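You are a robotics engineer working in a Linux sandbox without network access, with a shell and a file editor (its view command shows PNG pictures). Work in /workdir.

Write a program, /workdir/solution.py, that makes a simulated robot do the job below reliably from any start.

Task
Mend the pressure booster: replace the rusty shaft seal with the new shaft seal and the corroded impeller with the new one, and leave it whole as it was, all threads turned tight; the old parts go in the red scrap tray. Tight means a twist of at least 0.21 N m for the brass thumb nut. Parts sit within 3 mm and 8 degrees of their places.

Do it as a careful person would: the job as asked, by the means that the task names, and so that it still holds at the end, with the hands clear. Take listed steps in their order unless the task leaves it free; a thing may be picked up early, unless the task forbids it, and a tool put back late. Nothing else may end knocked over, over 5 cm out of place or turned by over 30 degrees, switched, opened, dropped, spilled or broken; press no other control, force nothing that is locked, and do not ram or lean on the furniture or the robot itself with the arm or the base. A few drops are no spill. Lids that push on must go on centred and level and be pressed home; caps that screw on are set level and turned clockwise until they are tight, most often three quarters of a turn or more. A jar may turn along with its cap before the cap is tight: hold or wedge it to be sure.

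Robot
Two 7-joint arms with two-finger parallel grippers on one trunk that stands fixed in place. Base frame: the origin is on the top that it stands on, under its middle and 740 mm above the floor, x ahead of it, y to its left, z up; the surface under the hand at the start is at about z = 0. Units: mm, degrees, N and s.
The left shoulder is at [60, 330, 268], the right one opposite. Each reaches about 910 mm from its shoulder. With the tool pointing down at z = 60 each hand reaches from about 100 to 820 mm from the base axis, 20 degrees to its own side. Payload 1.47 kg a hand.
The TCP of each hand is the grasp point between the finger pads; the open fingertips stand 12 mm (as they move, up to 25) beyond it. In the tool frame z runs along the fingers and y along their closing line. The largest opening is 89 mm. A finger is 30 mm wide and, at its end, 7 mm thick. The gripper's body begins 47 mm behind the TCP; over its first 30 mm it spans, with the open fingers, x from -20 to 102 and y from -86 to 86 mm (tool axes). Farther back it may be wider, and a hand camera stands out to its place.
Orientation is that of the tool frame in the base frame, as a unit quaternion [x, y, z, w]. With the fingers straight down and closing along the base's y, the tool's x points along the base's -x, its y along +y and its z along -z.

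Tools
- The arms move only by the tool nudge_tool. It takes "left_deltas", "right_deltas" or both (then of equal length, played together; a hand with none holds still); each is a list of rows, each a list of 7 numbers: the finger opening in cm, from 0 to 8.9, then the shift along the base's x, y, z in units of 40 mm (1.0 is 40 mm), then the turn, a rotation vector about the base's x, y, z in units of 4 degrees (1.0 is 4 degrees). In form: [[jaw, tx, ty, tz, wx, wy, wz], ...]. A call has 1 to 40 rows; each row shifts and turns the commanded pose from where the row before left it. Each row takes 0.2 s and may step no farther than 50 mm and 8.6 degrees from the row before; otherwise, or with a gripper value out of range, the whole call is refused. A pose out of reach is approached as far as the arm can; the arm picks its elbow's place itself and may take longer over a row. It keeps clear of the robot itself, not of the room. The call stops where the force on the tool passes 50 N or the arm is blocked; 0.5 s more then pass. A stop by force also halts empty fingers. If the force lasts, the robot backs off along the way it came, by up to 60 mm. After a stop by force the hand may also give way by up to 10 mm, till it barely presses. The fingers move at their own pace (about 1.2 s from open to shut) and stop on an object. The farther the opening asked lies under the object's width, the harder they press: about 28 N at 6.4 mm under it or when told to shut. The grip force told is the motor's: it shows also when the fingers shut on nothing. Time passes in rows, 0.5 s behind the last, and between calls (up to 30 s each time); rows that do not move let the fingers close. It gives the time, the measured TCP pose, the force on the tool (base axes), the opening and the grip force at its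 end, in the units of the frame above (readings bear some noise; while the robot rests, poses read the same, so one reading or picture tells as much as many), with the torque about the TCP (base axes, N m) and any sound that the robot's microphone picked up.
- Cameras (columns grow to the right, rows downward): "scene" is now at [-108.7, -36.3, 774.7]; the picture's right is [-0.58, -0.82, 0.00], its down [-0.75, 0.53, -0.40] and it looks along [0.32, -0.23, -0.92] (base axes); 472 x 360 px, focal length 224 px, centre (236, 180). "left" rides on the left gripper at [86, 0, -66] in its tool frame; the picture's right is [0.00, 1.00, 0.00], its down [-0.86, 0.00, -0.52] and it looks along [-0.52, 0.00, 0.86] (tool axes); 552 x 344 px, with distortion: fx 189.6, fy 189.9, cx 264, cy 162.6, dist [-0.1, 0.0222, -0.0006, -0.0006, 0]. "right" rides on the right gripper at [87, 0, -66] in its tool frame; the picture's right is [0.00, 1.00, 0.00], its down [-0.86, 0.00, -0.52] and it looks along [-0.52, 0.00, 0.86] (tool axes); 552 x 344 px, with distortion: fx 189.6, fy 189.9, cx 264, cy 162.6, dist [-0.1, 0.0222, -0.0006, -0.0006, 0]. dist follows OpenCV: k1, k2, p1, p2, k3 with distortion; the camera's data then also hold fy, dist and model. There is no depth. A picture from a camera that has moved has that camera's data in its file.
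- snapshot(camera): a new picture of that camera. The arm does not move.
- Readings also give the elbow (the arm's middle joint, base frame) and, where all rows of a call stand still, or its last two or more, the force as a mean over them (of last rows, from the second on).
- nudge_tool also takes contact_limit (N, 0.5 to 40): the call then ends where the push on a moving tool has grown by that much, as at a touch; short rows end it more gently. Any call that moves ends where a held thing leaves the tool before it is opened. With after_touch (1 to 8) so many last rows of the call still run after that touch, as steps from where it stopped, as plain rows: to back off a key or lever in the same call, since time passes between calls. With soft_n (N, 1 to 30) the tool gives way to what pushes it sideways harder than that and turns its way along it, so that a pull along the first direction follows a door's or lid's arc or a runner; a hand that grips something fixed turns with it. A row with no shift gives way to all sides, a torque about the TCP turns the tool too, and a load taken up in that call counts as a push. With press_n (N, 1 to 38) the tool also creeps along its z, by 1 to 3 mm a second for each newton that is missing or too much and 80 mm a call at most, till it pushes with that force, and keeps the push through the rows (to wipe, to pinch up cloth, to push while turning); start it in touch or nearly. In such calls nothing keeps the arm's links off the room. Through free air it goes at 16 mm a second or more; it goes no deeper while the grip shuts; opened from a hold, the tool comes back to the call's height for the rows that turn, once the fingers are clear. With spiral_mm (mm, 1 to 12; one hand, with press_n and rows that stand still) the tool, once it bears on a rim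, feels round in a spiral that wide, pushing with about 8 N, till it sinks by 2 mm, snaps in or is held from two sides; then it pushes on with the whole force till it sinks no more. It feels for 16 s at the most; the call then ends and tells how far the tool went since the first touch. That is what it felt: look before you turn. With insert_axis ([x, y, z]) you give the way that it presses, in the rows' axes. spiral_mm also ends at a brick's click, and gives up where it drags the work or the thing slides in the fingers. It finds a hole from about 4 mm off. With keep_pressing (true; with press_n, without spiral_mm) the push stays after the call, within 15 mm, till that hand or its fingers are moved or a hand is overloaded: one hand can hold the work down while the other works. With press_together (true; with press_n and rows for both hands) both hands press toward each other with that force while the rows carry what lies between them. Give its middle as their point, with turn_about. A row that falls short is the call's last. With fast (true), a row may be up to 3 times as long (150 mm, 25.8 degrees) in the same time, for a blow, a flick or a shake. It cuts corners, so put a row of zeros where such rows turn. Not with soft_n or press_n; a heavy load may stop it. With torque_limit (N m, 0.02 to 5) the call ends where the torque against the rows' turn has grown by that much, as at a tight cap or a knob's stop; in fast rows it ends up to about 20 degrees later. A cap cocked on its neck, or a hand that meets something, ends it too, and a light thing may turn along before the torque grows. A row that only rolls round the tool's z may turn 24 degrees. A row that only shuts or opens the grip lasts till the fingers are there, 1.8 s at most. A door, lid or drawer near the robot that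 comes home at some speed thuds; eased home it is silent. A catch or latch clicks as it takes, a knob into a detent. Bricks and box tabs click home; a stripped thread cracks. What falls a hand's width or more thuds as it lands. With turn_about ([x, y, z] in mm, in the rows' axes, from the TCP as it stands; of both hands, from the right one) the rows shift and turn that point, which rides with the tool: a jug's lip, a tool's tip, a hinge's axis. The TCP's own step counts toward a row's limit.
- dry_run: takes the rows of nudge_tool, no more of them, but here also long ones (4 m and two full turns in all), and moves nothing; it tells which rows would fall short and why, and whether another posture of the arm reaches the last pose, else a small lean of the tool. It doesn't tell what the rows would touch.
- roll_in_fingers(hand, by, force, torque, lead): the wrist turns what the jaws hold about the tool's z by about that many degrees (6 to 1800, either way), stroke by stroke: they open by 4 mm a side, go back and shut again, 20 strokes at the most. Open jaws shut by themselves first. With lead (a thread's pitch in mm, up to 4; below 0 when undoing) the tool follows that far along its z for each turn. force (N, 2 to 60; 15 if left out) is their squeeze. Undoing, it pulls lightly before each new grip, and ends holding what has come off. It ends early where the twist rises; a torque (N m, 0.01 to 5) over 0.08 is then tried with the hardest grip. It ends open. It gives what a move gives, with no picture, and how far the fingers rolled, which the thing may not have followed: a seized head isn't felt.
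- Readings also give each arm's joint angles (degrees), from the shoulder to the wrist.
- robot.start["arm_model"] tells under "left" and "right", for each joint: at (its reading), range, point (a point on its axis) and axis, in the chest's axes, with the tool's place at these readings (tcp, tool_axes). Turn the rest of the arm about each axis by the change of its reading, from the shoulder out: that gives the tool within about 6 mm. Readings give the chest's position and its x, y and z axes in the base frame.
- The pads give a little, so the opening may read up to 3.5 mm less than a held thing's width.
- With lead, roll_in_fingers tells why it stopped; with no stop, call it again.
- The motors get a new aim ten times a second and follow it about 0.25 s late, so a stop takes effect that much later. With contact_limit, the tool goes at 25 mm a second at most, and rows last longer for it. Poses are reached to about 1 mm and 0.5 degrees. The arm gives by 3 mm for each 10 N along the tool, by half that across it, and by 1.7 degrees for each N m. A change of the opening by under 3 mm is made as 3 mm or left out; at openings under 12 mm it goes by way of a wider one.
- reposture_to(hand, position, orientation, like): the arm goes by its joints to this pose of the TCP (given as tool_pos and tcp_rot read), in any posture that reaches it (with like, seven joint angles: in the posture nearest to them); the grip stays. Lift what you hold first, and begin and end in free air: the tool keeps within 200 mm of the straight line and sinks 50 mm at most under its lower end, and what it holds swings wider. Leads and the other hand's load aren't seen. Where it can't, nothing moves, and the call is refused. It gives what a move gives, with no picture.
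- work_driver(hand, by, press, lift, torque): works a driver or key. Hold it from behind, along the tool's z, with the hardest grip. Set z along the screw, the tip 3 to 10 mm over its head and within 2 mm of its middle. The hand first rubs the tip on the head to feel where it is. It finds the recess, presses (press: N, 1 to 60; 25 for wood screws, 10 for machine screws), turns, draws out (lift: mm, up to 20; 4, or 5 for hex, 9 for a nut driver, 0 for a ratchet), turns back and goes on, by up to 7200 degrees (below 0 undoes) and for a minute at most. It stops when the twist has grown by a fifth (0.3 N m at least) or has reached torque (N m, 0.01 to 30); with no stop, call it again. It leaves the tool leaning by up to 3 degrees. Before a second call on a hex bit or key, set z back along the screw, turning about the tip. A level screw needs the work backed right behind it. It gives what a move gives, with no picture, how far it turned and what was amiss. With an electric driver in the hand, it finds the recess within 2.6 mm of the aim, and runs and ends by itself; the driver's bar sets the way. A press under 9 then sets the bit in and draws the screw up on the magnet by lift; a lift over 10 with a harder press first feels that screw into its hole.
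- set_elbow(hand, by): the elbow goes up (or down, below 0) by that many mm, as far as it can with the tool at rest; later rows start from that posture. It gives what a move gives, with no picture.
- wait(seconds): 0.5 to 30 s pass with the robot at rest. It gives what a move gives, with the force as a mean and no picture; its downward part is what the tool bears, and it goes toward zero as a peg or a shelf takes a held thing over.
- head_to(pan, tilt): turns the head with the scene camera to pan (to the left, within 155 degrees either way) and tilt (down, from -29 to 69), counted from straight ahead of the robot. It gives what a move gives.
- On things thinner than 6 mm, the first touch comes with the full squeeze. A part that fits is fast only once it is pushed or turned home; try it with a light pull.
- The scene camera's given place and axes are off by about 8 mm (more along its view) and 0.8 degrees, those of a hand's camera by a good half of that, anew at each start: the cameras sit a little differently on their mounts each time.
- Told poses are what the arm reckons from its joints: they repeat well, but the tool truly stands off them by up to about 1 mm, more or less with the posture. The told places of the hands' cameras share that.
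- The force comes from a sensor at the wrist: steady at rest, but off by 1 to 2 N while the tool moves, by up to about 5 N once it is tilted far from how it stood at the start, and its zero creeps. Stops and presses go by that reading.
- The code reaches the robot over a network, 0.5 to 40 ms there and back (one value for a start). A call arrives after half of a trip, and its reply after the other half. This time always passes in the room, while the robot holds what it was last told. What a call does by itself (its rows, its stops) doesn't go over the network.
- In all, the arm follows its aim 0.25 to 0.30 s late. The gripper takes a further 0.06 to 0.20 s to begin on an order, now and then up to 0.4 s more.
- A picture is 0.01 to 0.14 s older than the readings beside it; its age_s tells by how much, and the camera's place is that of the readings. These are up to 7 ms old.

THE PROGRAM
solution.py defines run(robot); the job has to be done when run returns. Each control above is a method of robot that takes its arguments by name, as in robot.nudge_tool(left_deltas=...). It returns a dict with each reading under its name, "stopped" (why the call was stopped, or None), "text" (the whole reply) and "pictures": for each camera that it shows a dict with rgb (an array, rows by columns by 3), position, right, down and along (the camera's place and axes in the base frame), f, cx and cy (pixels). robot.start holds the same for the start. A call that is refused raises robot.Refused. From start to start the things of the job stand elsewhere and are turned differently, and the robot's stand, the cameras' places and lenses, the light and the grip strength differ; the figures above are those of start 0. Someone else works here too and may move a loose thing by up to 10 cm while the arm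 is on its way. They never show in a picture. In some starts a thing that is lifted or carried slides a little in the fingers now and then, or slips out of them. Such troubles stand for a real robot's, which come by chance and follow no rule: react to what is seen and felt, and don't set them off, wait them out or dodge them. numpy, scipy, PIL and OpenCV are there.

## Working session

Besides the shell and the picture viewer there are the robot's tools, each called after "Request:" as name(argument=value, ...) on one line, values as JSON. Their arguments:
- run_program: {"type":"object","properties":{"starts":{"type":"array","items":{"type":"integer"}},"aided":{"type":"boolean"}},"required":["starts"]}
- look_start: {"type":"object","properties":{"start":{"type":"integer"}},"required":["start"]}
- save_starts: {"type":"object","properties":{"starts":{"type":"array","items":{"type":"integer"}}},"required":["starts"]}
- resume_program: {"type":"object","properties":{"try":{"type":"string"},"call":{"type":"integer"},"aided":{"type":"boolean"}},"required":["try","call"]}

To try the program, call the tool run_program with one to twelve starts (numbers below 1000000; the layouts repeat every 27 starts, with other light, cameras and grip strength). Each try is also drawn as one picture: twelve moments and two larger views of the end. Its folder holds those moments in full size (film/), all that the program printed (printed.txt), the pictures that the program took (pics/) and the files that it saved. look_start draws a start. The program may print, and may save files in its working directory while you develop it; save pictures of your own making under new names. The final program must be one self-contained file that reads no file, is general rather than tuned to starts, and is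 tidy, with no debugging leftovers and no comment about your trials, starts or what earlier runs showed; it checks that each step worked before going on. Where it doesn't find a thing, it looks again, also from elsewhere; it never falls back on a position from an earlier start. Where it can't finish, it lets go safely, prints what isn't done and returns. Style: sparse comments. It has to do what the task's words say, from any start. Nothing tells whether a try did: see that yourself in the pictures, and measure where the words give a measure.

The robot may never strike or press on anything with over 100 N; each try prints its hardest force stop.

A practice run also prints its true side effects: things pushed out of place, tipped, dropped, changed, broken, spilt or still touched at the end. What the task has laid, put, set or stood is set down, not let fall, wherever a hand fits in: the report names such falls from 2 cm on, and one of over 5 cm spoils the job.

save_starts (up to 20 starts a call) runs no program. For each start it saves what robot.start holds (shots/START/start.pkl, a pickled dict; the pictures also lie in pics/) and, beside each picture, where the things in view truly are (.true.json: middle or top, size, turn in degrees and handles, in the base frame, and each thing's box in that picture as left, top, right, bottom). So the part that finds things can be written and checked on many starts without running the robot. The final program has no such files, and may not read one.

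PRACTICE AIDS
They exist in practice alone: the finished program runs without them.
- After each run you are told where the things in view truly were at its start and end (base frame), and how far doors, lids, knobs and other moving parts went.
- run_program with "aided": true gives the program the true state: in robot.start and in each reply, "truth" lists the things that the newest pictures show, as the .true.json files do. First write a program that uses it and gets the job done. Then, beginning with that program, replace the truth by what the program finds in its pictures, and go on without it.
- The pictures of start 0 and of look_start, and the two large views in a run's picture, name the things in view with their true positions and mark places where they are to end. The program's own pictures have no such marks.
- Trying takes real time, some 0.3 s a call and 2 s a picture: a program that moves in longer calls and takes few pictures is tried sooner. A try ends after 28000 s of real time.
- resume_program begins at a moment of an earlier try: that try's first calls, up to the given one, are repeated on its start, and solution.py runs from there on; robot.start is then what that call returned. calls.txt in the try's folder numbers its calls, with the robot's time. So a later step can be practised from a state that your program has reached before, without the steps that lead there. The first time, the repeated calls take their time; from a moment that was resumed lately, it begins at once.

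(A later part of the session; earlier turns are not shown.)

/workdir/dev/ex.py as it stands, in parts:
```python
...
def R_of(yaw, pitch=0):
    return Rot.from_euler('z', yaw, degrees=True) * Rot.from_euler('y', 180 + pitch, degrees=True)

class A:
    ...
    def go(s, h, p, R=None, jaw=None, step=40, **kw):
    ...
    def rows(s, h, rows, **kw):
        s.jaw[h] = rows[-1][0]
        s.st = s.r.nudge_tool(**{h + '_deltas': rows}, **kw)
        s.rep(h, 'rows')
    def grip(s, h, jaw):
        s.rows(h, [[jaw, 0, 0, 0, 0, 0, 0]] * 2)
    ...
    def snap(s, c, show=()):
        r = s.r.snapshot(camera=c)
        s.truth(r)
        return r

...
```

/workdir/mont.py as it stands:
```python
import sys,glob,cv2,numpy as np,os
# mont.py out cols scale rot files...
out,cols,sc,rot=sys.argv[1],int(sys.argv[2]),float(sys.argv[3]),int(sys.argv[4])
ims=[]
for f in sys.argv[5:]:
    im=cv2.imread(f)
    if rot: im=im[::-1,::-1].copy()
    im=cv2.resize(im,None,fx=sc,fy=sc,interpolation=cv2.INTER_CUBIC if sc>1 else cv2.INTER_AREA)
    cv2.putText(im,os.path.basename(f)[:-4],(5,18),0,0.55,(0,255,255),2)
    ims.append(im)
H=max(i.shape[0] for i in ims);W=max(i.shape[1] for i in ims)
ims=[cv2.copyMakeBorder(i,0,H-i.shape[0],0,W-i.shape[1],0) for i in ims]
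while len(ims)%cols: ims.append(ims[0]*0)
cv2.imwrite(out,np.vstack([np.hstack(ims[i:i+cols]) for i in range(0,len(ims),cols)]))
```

Request:
resume_program(try="014_start0", call=187, aided=true)

```text
start 0: the program ran to its end; ended at 594 s after 45 calls; force stops 0; side effects: none; picture: runs/016_start0/film.png
truly, at the start (base frame, mm): new shaft seal middle [71.0, 56.0, 11.0], turned 44.0 degrees; new impeller middle [201.0, 73.0, 10.0], turned 143.0 degrees; booster casing middle [147.0, -120.0, 152.0], turned -90.0 degrees; brass thumb nut middle [210.0, -120.0, 172.0], turned -90.0 degrees; brass thumb nut middle [120.0, -65.0, 172.0], turned -90.0 degrees; brass thumb nut middle [120.0, -175.0, 172.0], turned -90.0 degrees; pump scrap top [160.0, -513.0, 4.0], turned -91.0 degrees; booster leaflet middle [438.0, 147.0, 133.0], turned -81.0 degrees; blue float middle [378.0, -340.0, 21.0], turned -79.0 degrees; grey nozzle strip middle [378.0, -620.0, 8.0], turned -76.0 degrees
truly, at the end (base frame, mm): new shaft seal middle [148.0, -120.0, 147.0], turned -17.0 degrees; new impeller middle [200.0, 75.0, 10.0], turned 143.0 degrees; booster casing middle [304.0, -462.0, 40.0], turned -113.0 degrees; brass thumb nut middle [300.0, -130.0, 8.0], turned -98.0 degrees; brass thumb nut middle [300.0, -201.0, 8.0], turned 113.0 degrees; brass thumb nut middle [301.0, -269.0, 8.0], turned 27.0 degrees; rusty shaft seal middle [120.0, -528.0, 15.0], turned -157.0 degrees; corroded impeller middle [191.0, -517.0, 14.0], turned -150.0 degrees; pump scrap top [158.0, -515.0, 4.0], turned -91.0 degrees; booster leaflet middle [438.0, 147.0, 133.0], turned -81.0 degrees; blue float middle [378.0, -340.0, 21.0], turned -79.0 degrees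; blue nozzle strip middle [478.0, -200.0, 8.0], turned -92.0 degrees
```

```bash
cd /workdir; R=$(ls -d runs/* | tail -1); cat $R/log.txt | sed 's/ T \[[^]]*\]//; s/ q \[[^]]*\]//; s/hand out of reach, approached as far as the arm can//; s/(right hand): the force on the tool changed.*/touch/' | cut -c1-170 | sed -n '13,92p'; python3 mont.py v/b.png 3 1.0 0 $(ls $R/pics/*.png | tail -n 6); tail -1 $R/calls.txt
```

```text
go 537.6 [76.0, 58.9, 27.8] F [0.4, -1.4, 5.8] gap 40.0 0.3 []
go 538.4 [75.9, 58.9, 27.7] F [1.0, -2.1, 10.2] gap 40.0 1.1 []
rows 539.7 [76.1, 59.4, 28.5] F [1.5, -2.6, 12.1] gap 27.6 28.1 []
       new shaft seal [71, 56, 11] 43 0 [0, 22]
go 542.5 [102.5, 77.2, 270.8] F [0.9, -1.0, -0.2] gap 27.6 27.8 []
       new shaft seal [97, 74, 254] 43 1 [242, 265]
go 544.7 [154.6, -123.0, 263.3] F [0.4, -0.9, -0.1] gap 27.6 27.7 []
       new shaft seal [149, -120, 246] -17 1 [235, 257]
go 545.8 [154.7, -121.2, 195.5] F [0.3, -0.8, 0.3] gap 27.6 28.4 []
       new shaft seal [149, -118, 178] -17 1 [167, 189]
go 546.5 [153.6, -122.6, 192.4] F [0.1, -1.0, -0.4] gap 27.6 27.3 []
       new shaft seal [148, -120, 175] -17 1 [164, 186]
go 549.7 [153.8, -122.5, 182.6] F [-0.2, -0.8, 0.6] gap 27.6 27.5 ["stopped in row 13 touch
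       new shaft seal [148, -120, 165] -17 1 [154, 176]
go 550.5 [153.1, -123.1, 195.2] F [0.4, -0.5, -0.2] gap 27.6 28.7 []
       new shaft seal [148, -120, 178] -17 0 [167, 189]
go 551.3 [153.2, -121.6, 192.8] F [0.0, -0.5, -0.2] gap 27.6 28.1 []
       new shaft seal [148, -118, 175] -17 1 [164, 187]
go 554.6 [153.6, -122.2, 182.3] F [1.8, -1.3, -0.3] gap 27.6 28.1 ["stopped in row 14 touch
       new shaft seal [148, -119, 165] -17 1 [154, 176]
go 555.3 [151.5, -122.2, 196.3] F [-0.4, -0.6, 0.2] gap 27.6 27.9 []
       new shaft seal [146, -119, 179] -17 0 [168, 190]
go 556.1 [151.6, -122.3, 192.7] F [0.1, -1.0, -0.3] gap 27.6 28.0 []
       new shaft seal [146, -119, 175] -17 0 [164, 186]
go 559.4 [152.6, -122.1, 182.8] F [0.0, -0.3, 0.4] gap 27.6 28.2 ["stopped in row 14 touch
       new shaft seal [147, -119, 165] -17 0 [154, 176]
rows 560.7 [152.7, -122.1, 182.7] F [-3.5, -4.2, 9.9] gap 27.6 28.1 []
rows 562.1 [153.6, -122.6, 179.5] F [0.9, -4.5, 10.5] gap 27.6 27.8 []
       new shaft seal [148, -119, 162] -17 0 [151, 173]
rows 563.5 [153.3, -122.5, 176.3] F [-1.0, -4.7, 11.2] gap 27.6 28.0 []
       new shaft seal [148, -119, 159] -17 1 [148, 170]
rows 564.9 [153.5, -122.4, 171.6] F [-0.5, -4.8, 11.7] gap 27.6 27.9 []
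       new shaft seal [148, -119, 154] -17 1 [143, 165]
rows 566.2 [153.4, -122.7, 167.8] F [-0.4, -5.2, 11.6] gap 27.6 27.5 []
       new shaft seal [148, -119, 151] -17 1 [139, 162]
rows 567.6 [153.5, -122.4, 164.3] F [-1.1, -5.8, 13.3] gap 27.6 28.1 []
       new shaft seal [148, -119, 147] -17 1 [136, 158]
rows 569.0 [153.6, -122.4, 164.2] F [-4.1, -8.4, 20.9] gap 27.6 27.3 []
rows 570.4 [153.8, -122.4, 164.0] F [-7.6, -11.7, 30.9] gap 27.6 27.5 []
       new shaft seal [148, -119, 147] -17 1 [135, 158]
rows 572.2 [153.6, -122.7, 163.9] F [-0.1, -0.8, -0.2] gap 39.7 0.1 []
       new shaft seal [148, -120, 147] -17 1 [135, 158]
go 573.4 [150.4, -121.9, 249.9] F [0.1, -0.7, -0.5] gap 39.7 0.1 []
go 576.2 [200.6, 73.1, 259.4] F [-0.6, -0.8, -0.5] gap 39.7 0.0 []
go 578.0 [201.9, 72.7, 36.2] F [-0.2, -0.4, 0.1] gap 39.7 0.1 []
go 578.8 [200.5, 73.1, 35.3] F [-0.4, -0.7, -0.1] gap 39.7 0.0 []
rows 580.3 [200.5, 73.0, 35.2] F [-0.5, -0.8, 0.3] gap 20.1 27.6 []
       new impeller [200, 73, 10] 143 0 [0, 20]
go 581.6 [201.2, 73.3, 147.8] F [-0.2, -0.4, -0.2] gap 0.0 22.1 ['stopped in row 4 (right hand): the held thing left the tool; the commanded pose is now the measured one'
       new impeller [200, 75, 10] 143 0 [0, 20]
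go 584.4 [148.5, -120.1, 261.0] F [-0.5, -0.5, -0.3] gap 0.0 22.7 []
go 585.3 [150.1, -119.8, 203.8] F [-0.1, -0.6, 0.1] gap 0.0 23.3 []
go 586.1 [149.8, -119.8, 201.7] F [0.1, -0.8, -0.2] gap 0.0 22.9 []
go 591.0 [150.2, -119.8, 182.1] F [0.2, -0.7, 1.0] gap 0.0 22.3 ["stopped in row 22 touch
rows 592.6 [150.2, -119.8, 182.1] F [0.1, -0.7, -0.2] gap 40.0 0.1 []
       new shaft seal [148, -120, 147] -17 0 [136, 158]
go 593.7 [149.7, -120.6, 234.1] F [0.0, -1.1, -0.2] gap 40.0 0.0 []
232 593.8 s snapshot
```

View /workdir/v/b.png

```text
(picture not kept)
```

```bash
cd /workdir; grep "^rows 5[67]" runs/016_start0/log.txt | cut -c1-100; grep -n "567.6\|551.3\|546.5" runs/016_start0/calls.txt; python3 - <<'E'
import cv2,numpy as np
a=cv2.imread('runs/014_start0/pics/214_right.png')[170:260,220:310]
b=cv2.imread('runs/016_start0/pics/230_right.png')[80:170,220:310]
c=cv2.imread('runs/016_start0/pics/250_right.png')[165:255,220:310]
d=cv2.imread('runs/016_start0/pics/257_right.png')[160:250,220:310]
cv2.imwrite('v/a.png',cv2.resize(np.hstack([a,b,c,d]),None,fx=4.5,fy=4.5,interpolation=cv2.INTER_CUBIC))
E
```

```text
rows 560.7 [152.7, -122.1, 182.7] F [-3.5, -4.2, 9.9] T [0.03, 0.13, -0.04] gap 27.6 28.1 q [56, -49
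rows 562.1 [153.6, -122.6, 179.5] F [0.9, -4.5, 10.5] T [-0.04, 0.01, 0.0] gap 27.6 27.8 q [56, -49,
rows 563.5 [153.3, -122.5, 176.3] F [-1.0, -4.7, 11.2] T [0.03, 0.01, -0.03] gap 27.6 28.0 q [56, -4
rows 564.9 [153.5, -122.4, 171.6] F [-0.5, -4.8, 11.7] T [-0.02, 0.07, -0.01] gap 27.6 27.9 q [56, -
rows 566.2 [153.4, -122.7, 167.8] F [-0.4, -5.2, 11.6] T [0.05, 0.07, -0.02] gap 27.6 27.5 q [56, -4
rows 567.6 [153.5, -122.4, 164.3] F [-1.1, -5.8, 13.3] T [0.03, 0.08, -0.01] gap 27.6 28.1 q [56, -4
rows 569.0 [153.6, -122.4, 164.2] F [-4.1, -8.4, 20.9] T [-0.1, 0.2, 0.0] gap 27.6 27.3 q [56, -47, 
rows 570.4 [153.8, -122.4, 164.0] F [-7.6, -11.7, 30.9] T [-0.21, 0.4, 0.04] gap 27.6 27.5 q [56, -4
rows 572.2 [153.6, -122.7, 163.9] F [-0.1, -0.8, -0.2] T [0.11, -0.03, -0.04] gap 39.7 0.1 q [56, -4
200:200 546.5 s nudge_tool
203:203 551.3 s nudge_tool
213:213 567.6 s nudge_tool
```

View /workdir/v/a.png

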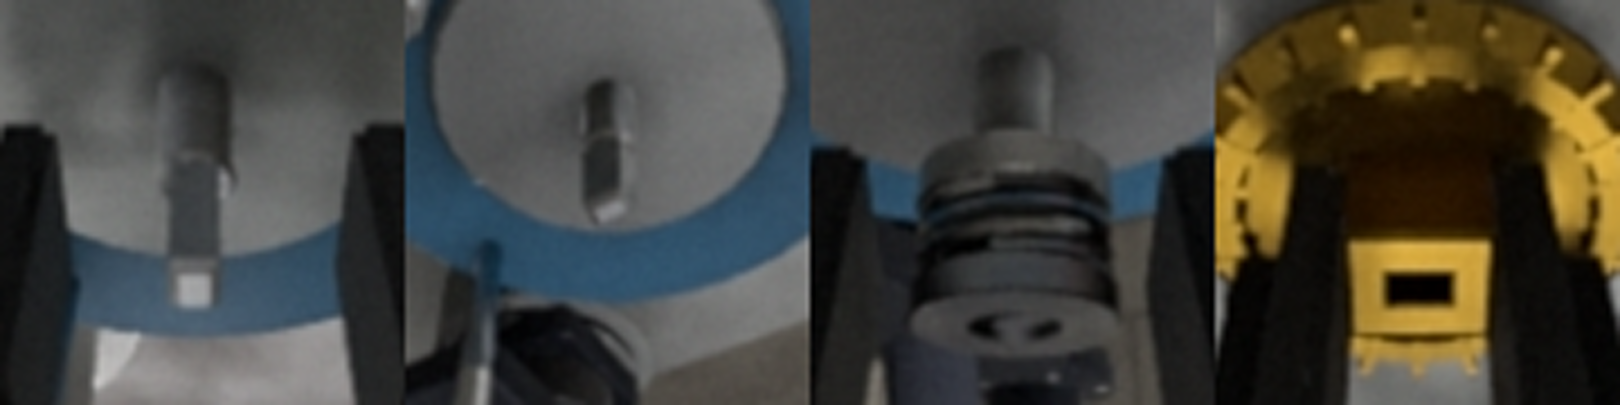

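```bash
cd /workdir
cat dev/ex.py > solution.py; cat >> solution.py <<'E'
def run(robot):
    a = A(robot); h = 'right'; a.jaw[h] = 0
    Z = [[0]*7]
    a.rows(h, [[0,0,0,-1/40,0,0,0]]*14, contact_limit=3)
    a.rows(h, Z*3, press_n=25, spiral_mm=3, insert_axis=[0,0,-1])
    a.rows(h, Z*3, press_n=25, spiral_mm=3, insert_axis=[0,0,-1])
    a.grip(h, 4.0)
    p = np.array(a.st[h+'_tool_pos']); a.go(h, p+[0,0,100])
    R = R_of(180+53)
    a.go(h, [200,75,260], R); a.go(h, [200,75,36], R); a.go(h, [200,75,33.5], R)
    a.grip(h, 0); a.snap(h)
    a.go(h, [200,75,260], R)
    if a.st[h+'_finger_gap'] < 15: return
    R = R_of(180)
    a.go(h, [148,-120,260], R)
    g = np.array([148+2,-120+1,172.5])
    a.go(h, g+[0,0,30], R); a.go(h, g+[0,0,28], R)
    a.go(h, g+[0,0,-3], R, step=1, contact_limit=3)
    a.rows(h, Z*3, press_n=10, spiral_mm=4, insert_axis=[0,0,-1])
    a.grip(h, 4.0)
    a.go(h, g+[0,0,100], R); a.snap(h)
    R = R_of(180-23)
    c = np.array([305,-462.5,0])
    a.go(h, [330,-250,280], R, jaw=5.5); a.go(h, c+[0,0,260]); a.go(h, c+[0,0,130]); a.snap(h); a.go(h, c+[0,0,84]); a.go(h, c+[0,0,80])
    a.grip(h, 0); a.snap(h)
    a.go(h, c+[0,0,310], step=15); a.go(h, [330,-250,310], step=15); R = R_of(180); a.go(h, [148,-120,310], R, step=15)
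    a.go(h, [149.5,-120,272], R, step=15); a.snap(h)
    a.rows(h, [[0,0,0,-1/40,0,0,0]]*25, contact_limit=3)
    a.rows(h, Z*3, press_n=8, spiral_mm=4, insert_axis=[0,0,-1])
    a.rows(h, Z*3, press_n=8, spiral_mm=4, insert_axis=[0,0,-1])
    a.grip(h, 5.5); a.snap(h)
    a.go(h, [148,-120,270], R)
    R = R_of(180+23)
    c = np.array([300,-201,0])
    a.go(h, c+[0,0,260], R, jaw=4); a.go(h, c+[0,0,60]); a.snap(h); a.go(h, c+[0,0,28]); a.go(h, c+[0,0,27.5])
    a.grip(h, 0); a.snap(h)
    a.go(h, c+[0,0,260]); a.go(h, [211.5,-120,260], R_of(180+54)); a.go(h, [211.5,-120,260], R_of(180+54+135)); a.go(h, [211.5,-120,215])
    a.rows(h, [[0,0,0,-1/40,0,0,0]]*20, contact_limit=3)
    a.rows(h, Z*3, press_n=5, spiral_mm=3, insert_axis=[0,0,-1])
    a.snap(h)
E
```

```text
(no output)
```

Request:
resume_program(try="016_start0", call=203, aided=true)

```text
start 0: the program ran to its end; ended at 679 s after 52 calls; force stops 0; side effects: pump nut1 is still touched; picture: runs/017_start0/film.png
truly, at the start (base frame, mm): new shaft seal middle [71.0, 56.0, 11.0], turned 44.0 degrees; new impeller middle [201.0, 73.0, 10.0], turned 143.0 degrees; booster casing middle [147.0, -120.0, 152.0], turned -90.0 degrees; brass thumb nut middle [210.0, -120.0, 172.0], turned -90.0 degrees; brass thumb nut middle [120.0, -65.0, 172.0], turned -90.0 degrees; brass thumb nut middle [120.0, -175.0, 172.0], turned -90.0 degrees; pump scrap top [160.0, -513.0, 4.0], turned -91.0 degrees; booster leaflet middle [438.0, 147.0, 133.0], turned -81.0 degrees; blue float middle [378.0, -340.0, 21.0], turned -79.0 degrees; grey nozzle strip middle [378.0, -620.0, 8.0], turned -76.0 degrees
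truly, at the end (base frame, mm): new shaft seal middle [148.0, -120.0, 128.0], turned -17.0 degrees; new impeller middle [148.0, -120.0, 149.0], turned 90.0 degrees; booster casing middle [146.0, -121.0, 152.0], turned -90.0 degrees; brass thumb nut middle [300.0, -130.0, 8.0], turned -98.0 degrees; brass thumb nut middle [210.0, -120.0, 179.0], turned -83.0 degrees; brass thumb nut middle [301.0, -269.0, 8.0], turned 27.0 degrees; rusty shaft seal middle [120.0, -528.0, 15.0], turned -157.0 degrees; corroded impeller middle [191.0, -517.0, 14.0], turned -150.0 degrees; pump scrap top [158.0, -515.0, 4.0], turned -91.0 degrees; blue float middle [378.0, -340.0, 21.0], turned -79.0 degrees; blue nozzle strip middle [478.0, -200.0, 8.0], turned -92.0 degrees; booster leaflet middle [438.0, 147.0, 133.0], turned -81.0 degrees; red scrap tray middle [158.0, -515.0, 14.0], turned -91.0 degrees
```

```bash
cd /workdir; R=$(ls -d runs/* | tail -1); grep -A1 "^rows" $R/log.txt | grep -v '^--\|^go' | sed 's/ T \[[^]]*\]//; s/ q \[[^]]*\]//; s/hand out of reach, approached as far as the arm can//; s/(right hand): the force on the tool changed.*/touch/' | cut -c1-290 ; tail -1 $R/calls.txt
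```

```text
rows 554.3 [153.2, -122.0, 182.5] F [0.6, -1.2, 0.5] gap 27.6 27.9 ["stopped in row 13 touch
       new shaft seal [148, -119, 165] -17 1 [154, 177]
rows 563.8 [153.7, -122.7, 146.0] F [-0.1, -0.7, -0.1] gap 27.6 27.2 ['the right tool went since the first touch: [-0.1, -0.8, -36.6]', 'stopped in row 3 (right hand): it sank and bears again, or is held from two sides; the commanded pose is now the measured one']
       new shaft seal [148, -120, 129] -16 2 [117, 140]
rows 569.3 [154.0, -123.1, 146.0] F [0.0, -0.4, 0.7] gap 27.6 28.1 ['the right tool went since the first touch: [0.3, -0.4, 0.1]', 'stopped in row 3 (right hand): it sank and bears again, or is held from two sides; the commanded pose is now the measured one']
rows 570.7 [154.0, -123.1, 146.0] F [0.1, -0.6, 0.3] gap 39.7 0.1 []
rows 579.3 [200.2, 75.7, 34.0] F [-0.2, -1.1, -0.5] gap 20.1 28.0 []
       new impeller [199, 75, 10] 143 0 [0, 20]
rows 592.1 [150.4, -120.2, 173.5] F [-0.6, -1.2, 0.6] gap 20.1 28.4 ['the right tool went since the first touch: [-0.2, -1.5, -15.7]', 'stopped in row 3 (right hand): it sank and bears again, or is held from two sides; the commanded pose is now the measured one']
       new shaft seal [148, -120, 128] -17 1 [117, 139]
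rows 593.5 [150.4, -120.2, 173.4] F [-0.1, -0.7, 0.1] gap 39.7 0.0 []
rows 603.1 [304.3, -462.5, 79.9] F [0.6, -0.8, 0.2] gap 40.0 27.7 []
rows 616.9 [149.6, -119.8, 269.6] F [-1.3, -0.2, -2.9] gap 40.0 27.8 ["stopped in row 4 touch
       booster casing [148, -119, 218] -91 1 [176, 259]
rows 638.2 [147.4, -119.7, 200.3] F [1.7, -1.6, 5.0] gap 39.7 27.1 ['the right tool went since the first touch: [-1.6, 0.2, -3.5]']
       booster casing [146, -120, 152] -90 0 [112, 192]
rows 655.0 [145.9, -120.7, 197.2] F [8.9, 5.8, 0.2] gap 40.0 27.7 ['the right tool went since the first touch: [-1.7, -1.0, -3.4]']
       booster casing [146, -121, 152] -90 0 [112, 192]
rows 657.2 [145.9, -120.7, 197.2] F [0.1, -0.8, -0.1] gap 54.2 0.1 []
rows 664.7 [301.1, -200.4, 28.2] F [0.0, -0.9, 0.0] gap 27.9 27.8 []
       brass thumb nut [300, -200, 8] 113 0 [0, 15]
rows 675.6 [210.9, -120.1, 206.6] F [-1.0, -1.1, -0.1] gap 27.9 27.8 ["stopped in row 11 touch
       brass thumb nut [211, -120, 186] -82 0 [178, 194]
rows 678.9 [209.8, -120.4, 200.1] F [0.1, -0.8, 0.5] gap 27.9 27.7 ['the right tool went since the first touch: [-1.0, -0.2, -6.8]', 'stopped in row 3 (right hand): it sank and bears again, or is held from two sides; the commanded pose is now the measured one']
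       brass thumb nut [210, -120, 179] -83 0 [172, 187]
255 679.0 s snapshot
```

```bash
cd /workdir
sed -n '/^rows 603/,/^rows 616/p' runs/017_start0/log.txt | cut -c1-90
cat dev/ex.py > solution.py; cat >> solution.py <<'E'
def run(robot):
    a = A(robot); h = 'right'; a.jaw[h] = 0
    dz = -1.25*15/360/40
    a.rows(h, [[0,0,0,-0.6/40,0,0,0]])
    for s in range(11):
        a.rows(h, [[0,0,0,dz,0,0,-15/4]]*18, torque_limit=0.12)
        if a.st['stopped']: break
        a.rows(h, [[3.6,0,0,0,0,0,0]] + [[3.6,0,0,0,0,0,22.5/4]]*12 + [[0,0,0,0,0,0,0]])
    a.rows(h, [[0]*7]*3)
    for k in range(12):
        a.rows(h, [[0,0,0,0,0,0,-3/4]] + [[0]*7]*2)
        if a.st[h+'_torque'][2] > 0.6: break
    a.grip(h, 3.6)
    a.snap(h)
E
```

```text
rows 603.1 [304.3, -462.5, 79.9] F [0.6, -0.8, 0.2] T [0.03, 0.04, 0.01] gap 40.0 27.7 q [
go 607.1 [304.3, -462.6, 310.0] F [0.0, -0.8, -4.1] T [0.11, -0.03, -0.02] gap 40.0 27.4 q
       booster casing [304, -462, 264] -114 1 [222, 306]
go 610.7 [330.8, -249.8, 310.1] F [0.1, -0.7, -4.1] T [0.09, -0.02, -0.02] gap 40.0 27.7 q
       booster casing [331, -249, 264] -114 1 [222, 306]
go 614.3 [146.7, -119.3, 310.4] F [0.1, -0.5, -4.2] T [0.07, -0.02, -0.01] gap 40.0 27.8 q
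       booster casing [147, -119, 258] -91 2 [216, 300]
go 615.4 [150.2, -119.9, 272.7] F [-0.1, -0.6, -2.7] T [0.18, -0.02, -0.01] gap 40.0 27.3 
       booster casing [150, -119, 220] -91 1 [178, 262]
rows 616.9 [149.6, -119.8, 269.6] F [-1.3, -0.2, -2.9] T [0.21, -0.03, 0.04] gap 40.0 27.8
```

Request:
resume_program(try="017_start0", call=255, aided=true)

```text
start 0: the program ran to its end; ended at 711 s after 19 calls; force stops 4, the hardest at 89 N; side effects: none; picture: runs/018_start0/film.png
truly, at the start (base frame, mm): new shaft seal middle [71.0, 56.0, 11.0], turned 44.0 degrees; new impeller middle [201.0, 73.0, 10.0], turned 143.0 degrees; booster casing middle [147.0, -120.0, 152.0], turned -90.0 degrees; brass thumb nut middle [210.0, -120.0, 172.0], turned -90.0 degrees; brass thumb nut middle [120.0, -65.0, 172.0], turned -90.0 degrees; brass thumb nut middle [120.0, -175.0, 172.0], turned -90.0 degrees; pump scrap top [160.0, -513.0, 4.0], turned -91.0 degrees; booster leaflet middle [438.0, 147.0, 133.0], turned -81.0 degrees; blue float middle [378.0, -340.0, 21.0], turned -79.0 degrees; grey nozzle strip middle [378.0, -620.0, 8.0], turned -76.0 degrees
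truly, at the end (base frame, mm): new impeller middle [148.0, -120.0, 149.0], turned 90.0 degrees; booster casing middle [305.0, -462.0, 40.0], turned -114.0 degrees; brass thumb nut middle [300.0, -130.0, 8.0], turned -98.0 degrees; brass thumb nut middle [300.0, -201.0, 8.0], turned 113.0 degrees; brass thumb nut middle [301.0, -269.0, 8.0], turned 27.0 degrees; rusty shaft seal middle [120.0, -528.0, 15.0], turned -157.0 degrees; corroded impeller middle [191.0, -517.0, 14.0], turned -150.0 degrees; pump scrap top [158.0, -515.0, 4.0], turned -91.0 degrees; blue float middle [378.0, -340.0, 21.0], turned -79.0 degrees; blue nozzle strip middle [478.0, -200.0, 8.0], turned -92.0 degrees; booster leaflet middle [438.0, 147.0, 133.0], turned -81.0 degrees; red scrap tray middle [158.0, -515.0, 14.0], turned -91.0 degrees
```

```bash
cd /workdir; R=$(ls -d runs/* | tail -1); cat $R/log.txt | sed -n '10,200p' | grep -v "gap 3[56]" | sed 's/ q \[[^]]*\]//; s/hand out of reach, approached as far as the arm can//; s/(right hand): the force on the tool changed.*/touch/' | cut -c1-250 ; tail -1 $R/calls.txt
```

```text
rows 688.4 [281.4, -164.2, 110.3] F [-0.2, -0.6, 0.3] T [0.07, -0.06, -0.01] gap 0.0 15.1 []
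rows 693.4 [281.6, -164.2, 110.2] F [0.1, -0.6, -0.4] T [0.08, -0.01, -0.01] gap 0.0 22.9 []
rows 694.5 [280.6, -164.4, 110.5] F [-0.2, -0.6, -0.2] T [0.07, -0.06, -0.01] gap 0.0 23.0 ['stopped in row 3 (right hand): the torque grew by the amount asked; the commanded pose is now the measured one']
rows 695.7 [280.5, -164.4, 110.4] F [-0.2, -0.9, -0.2] T [0.11, -0.06, 0.0] gap 0.0 22.3 []
rows 696.9 [280.5, -164.3, 110.5] F [-0.3, -0.6, 0.0] T [0.11, -0.04, -0.01] gap 0.0 23.0 []
rows 698.0 [280.3, -164.2, 110.5] F [-0.6, -0.7, 0.2] T [0.11, -0.06, 0.01] gap 0.0 22.6 []
rows 699.2 [280.1, -164.3, 110.4] F [-0.3, -0.5, -0.2] T [0.07, -0.08, -0.01] gap 0.0 22.6 []
rows 700.4 [280.1, -164.2, 110.3] F [-0.3, -0.7, -0.1] T [0.09, -0.08, -0.01] gap 0.0 22.8 []
rows 701.6 [280.1, -164.1, 110.3] F [0.2, -0.8, -0.4] T [0.1, 0.0, -0.01] gap 0.0 23.2 []
rows 702.7 [279.9, -163.7, 109.8] F [-0.6, -1.1, -0.1] T [0.17, -0.12, 0.0] gap 0.0 22.7 []
rows 703.9 [280.5, -164.3, 109.9] F [0.0, -1.1, -0.3] T [0.14, -0.03, -0.01] gap 0.0 22.7 []
rows 705.1 [280.4, -164.2, 110.5] F [0.3, -0.9, -0.3] T [0.12, 0.0, -0.01] gap 0.0 23.0 []
rows 706.3 [280.2, -164.1, 110.3] F [-0.2, -0.8, -0.4] T [0.11, -0.06, -0.01] gap 0.0 22.5 []
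rows 707.5 [280.2, -164.0, 110.3] F [0.0, -0.9, 0.2] T [0.13, -0.03, -0.01] gap 0.0 22.6 []
rows 708.6 [280.0, -163.9, 110.1] F [-0.2, -0.6, 0.2] T [0.09, -0.06, -0.01] gap 0.0 23.3 []
rows 709.8 [280.2, -164.0, 110.0] F [0.0, -0.6, 0.1] T [0.08, -0.03, -0.01] gap 0.0 22.8 []
274 711.4 s snapshot
```

```bash
cd /workdir; ls; ls dev runs shots | head -100
```

```text
dev
mont.py
pics
runs
shots
solution.py
start0
summ.py
v
dev:
ex.py
kin.py

runs:
003_start0
004_start0
005_start0
006_start0
007_start0
008_start0
009_start0
010_start0
011_start0
012_start0
013_start0
014_start0
015_start0
016_start0
017_start0
018_start0

shots:
0
1
10
11
12
13
14
15
16
17
18
19
2
20
21
22
23
24
25
26
3
4
5
6
7
8
9
```

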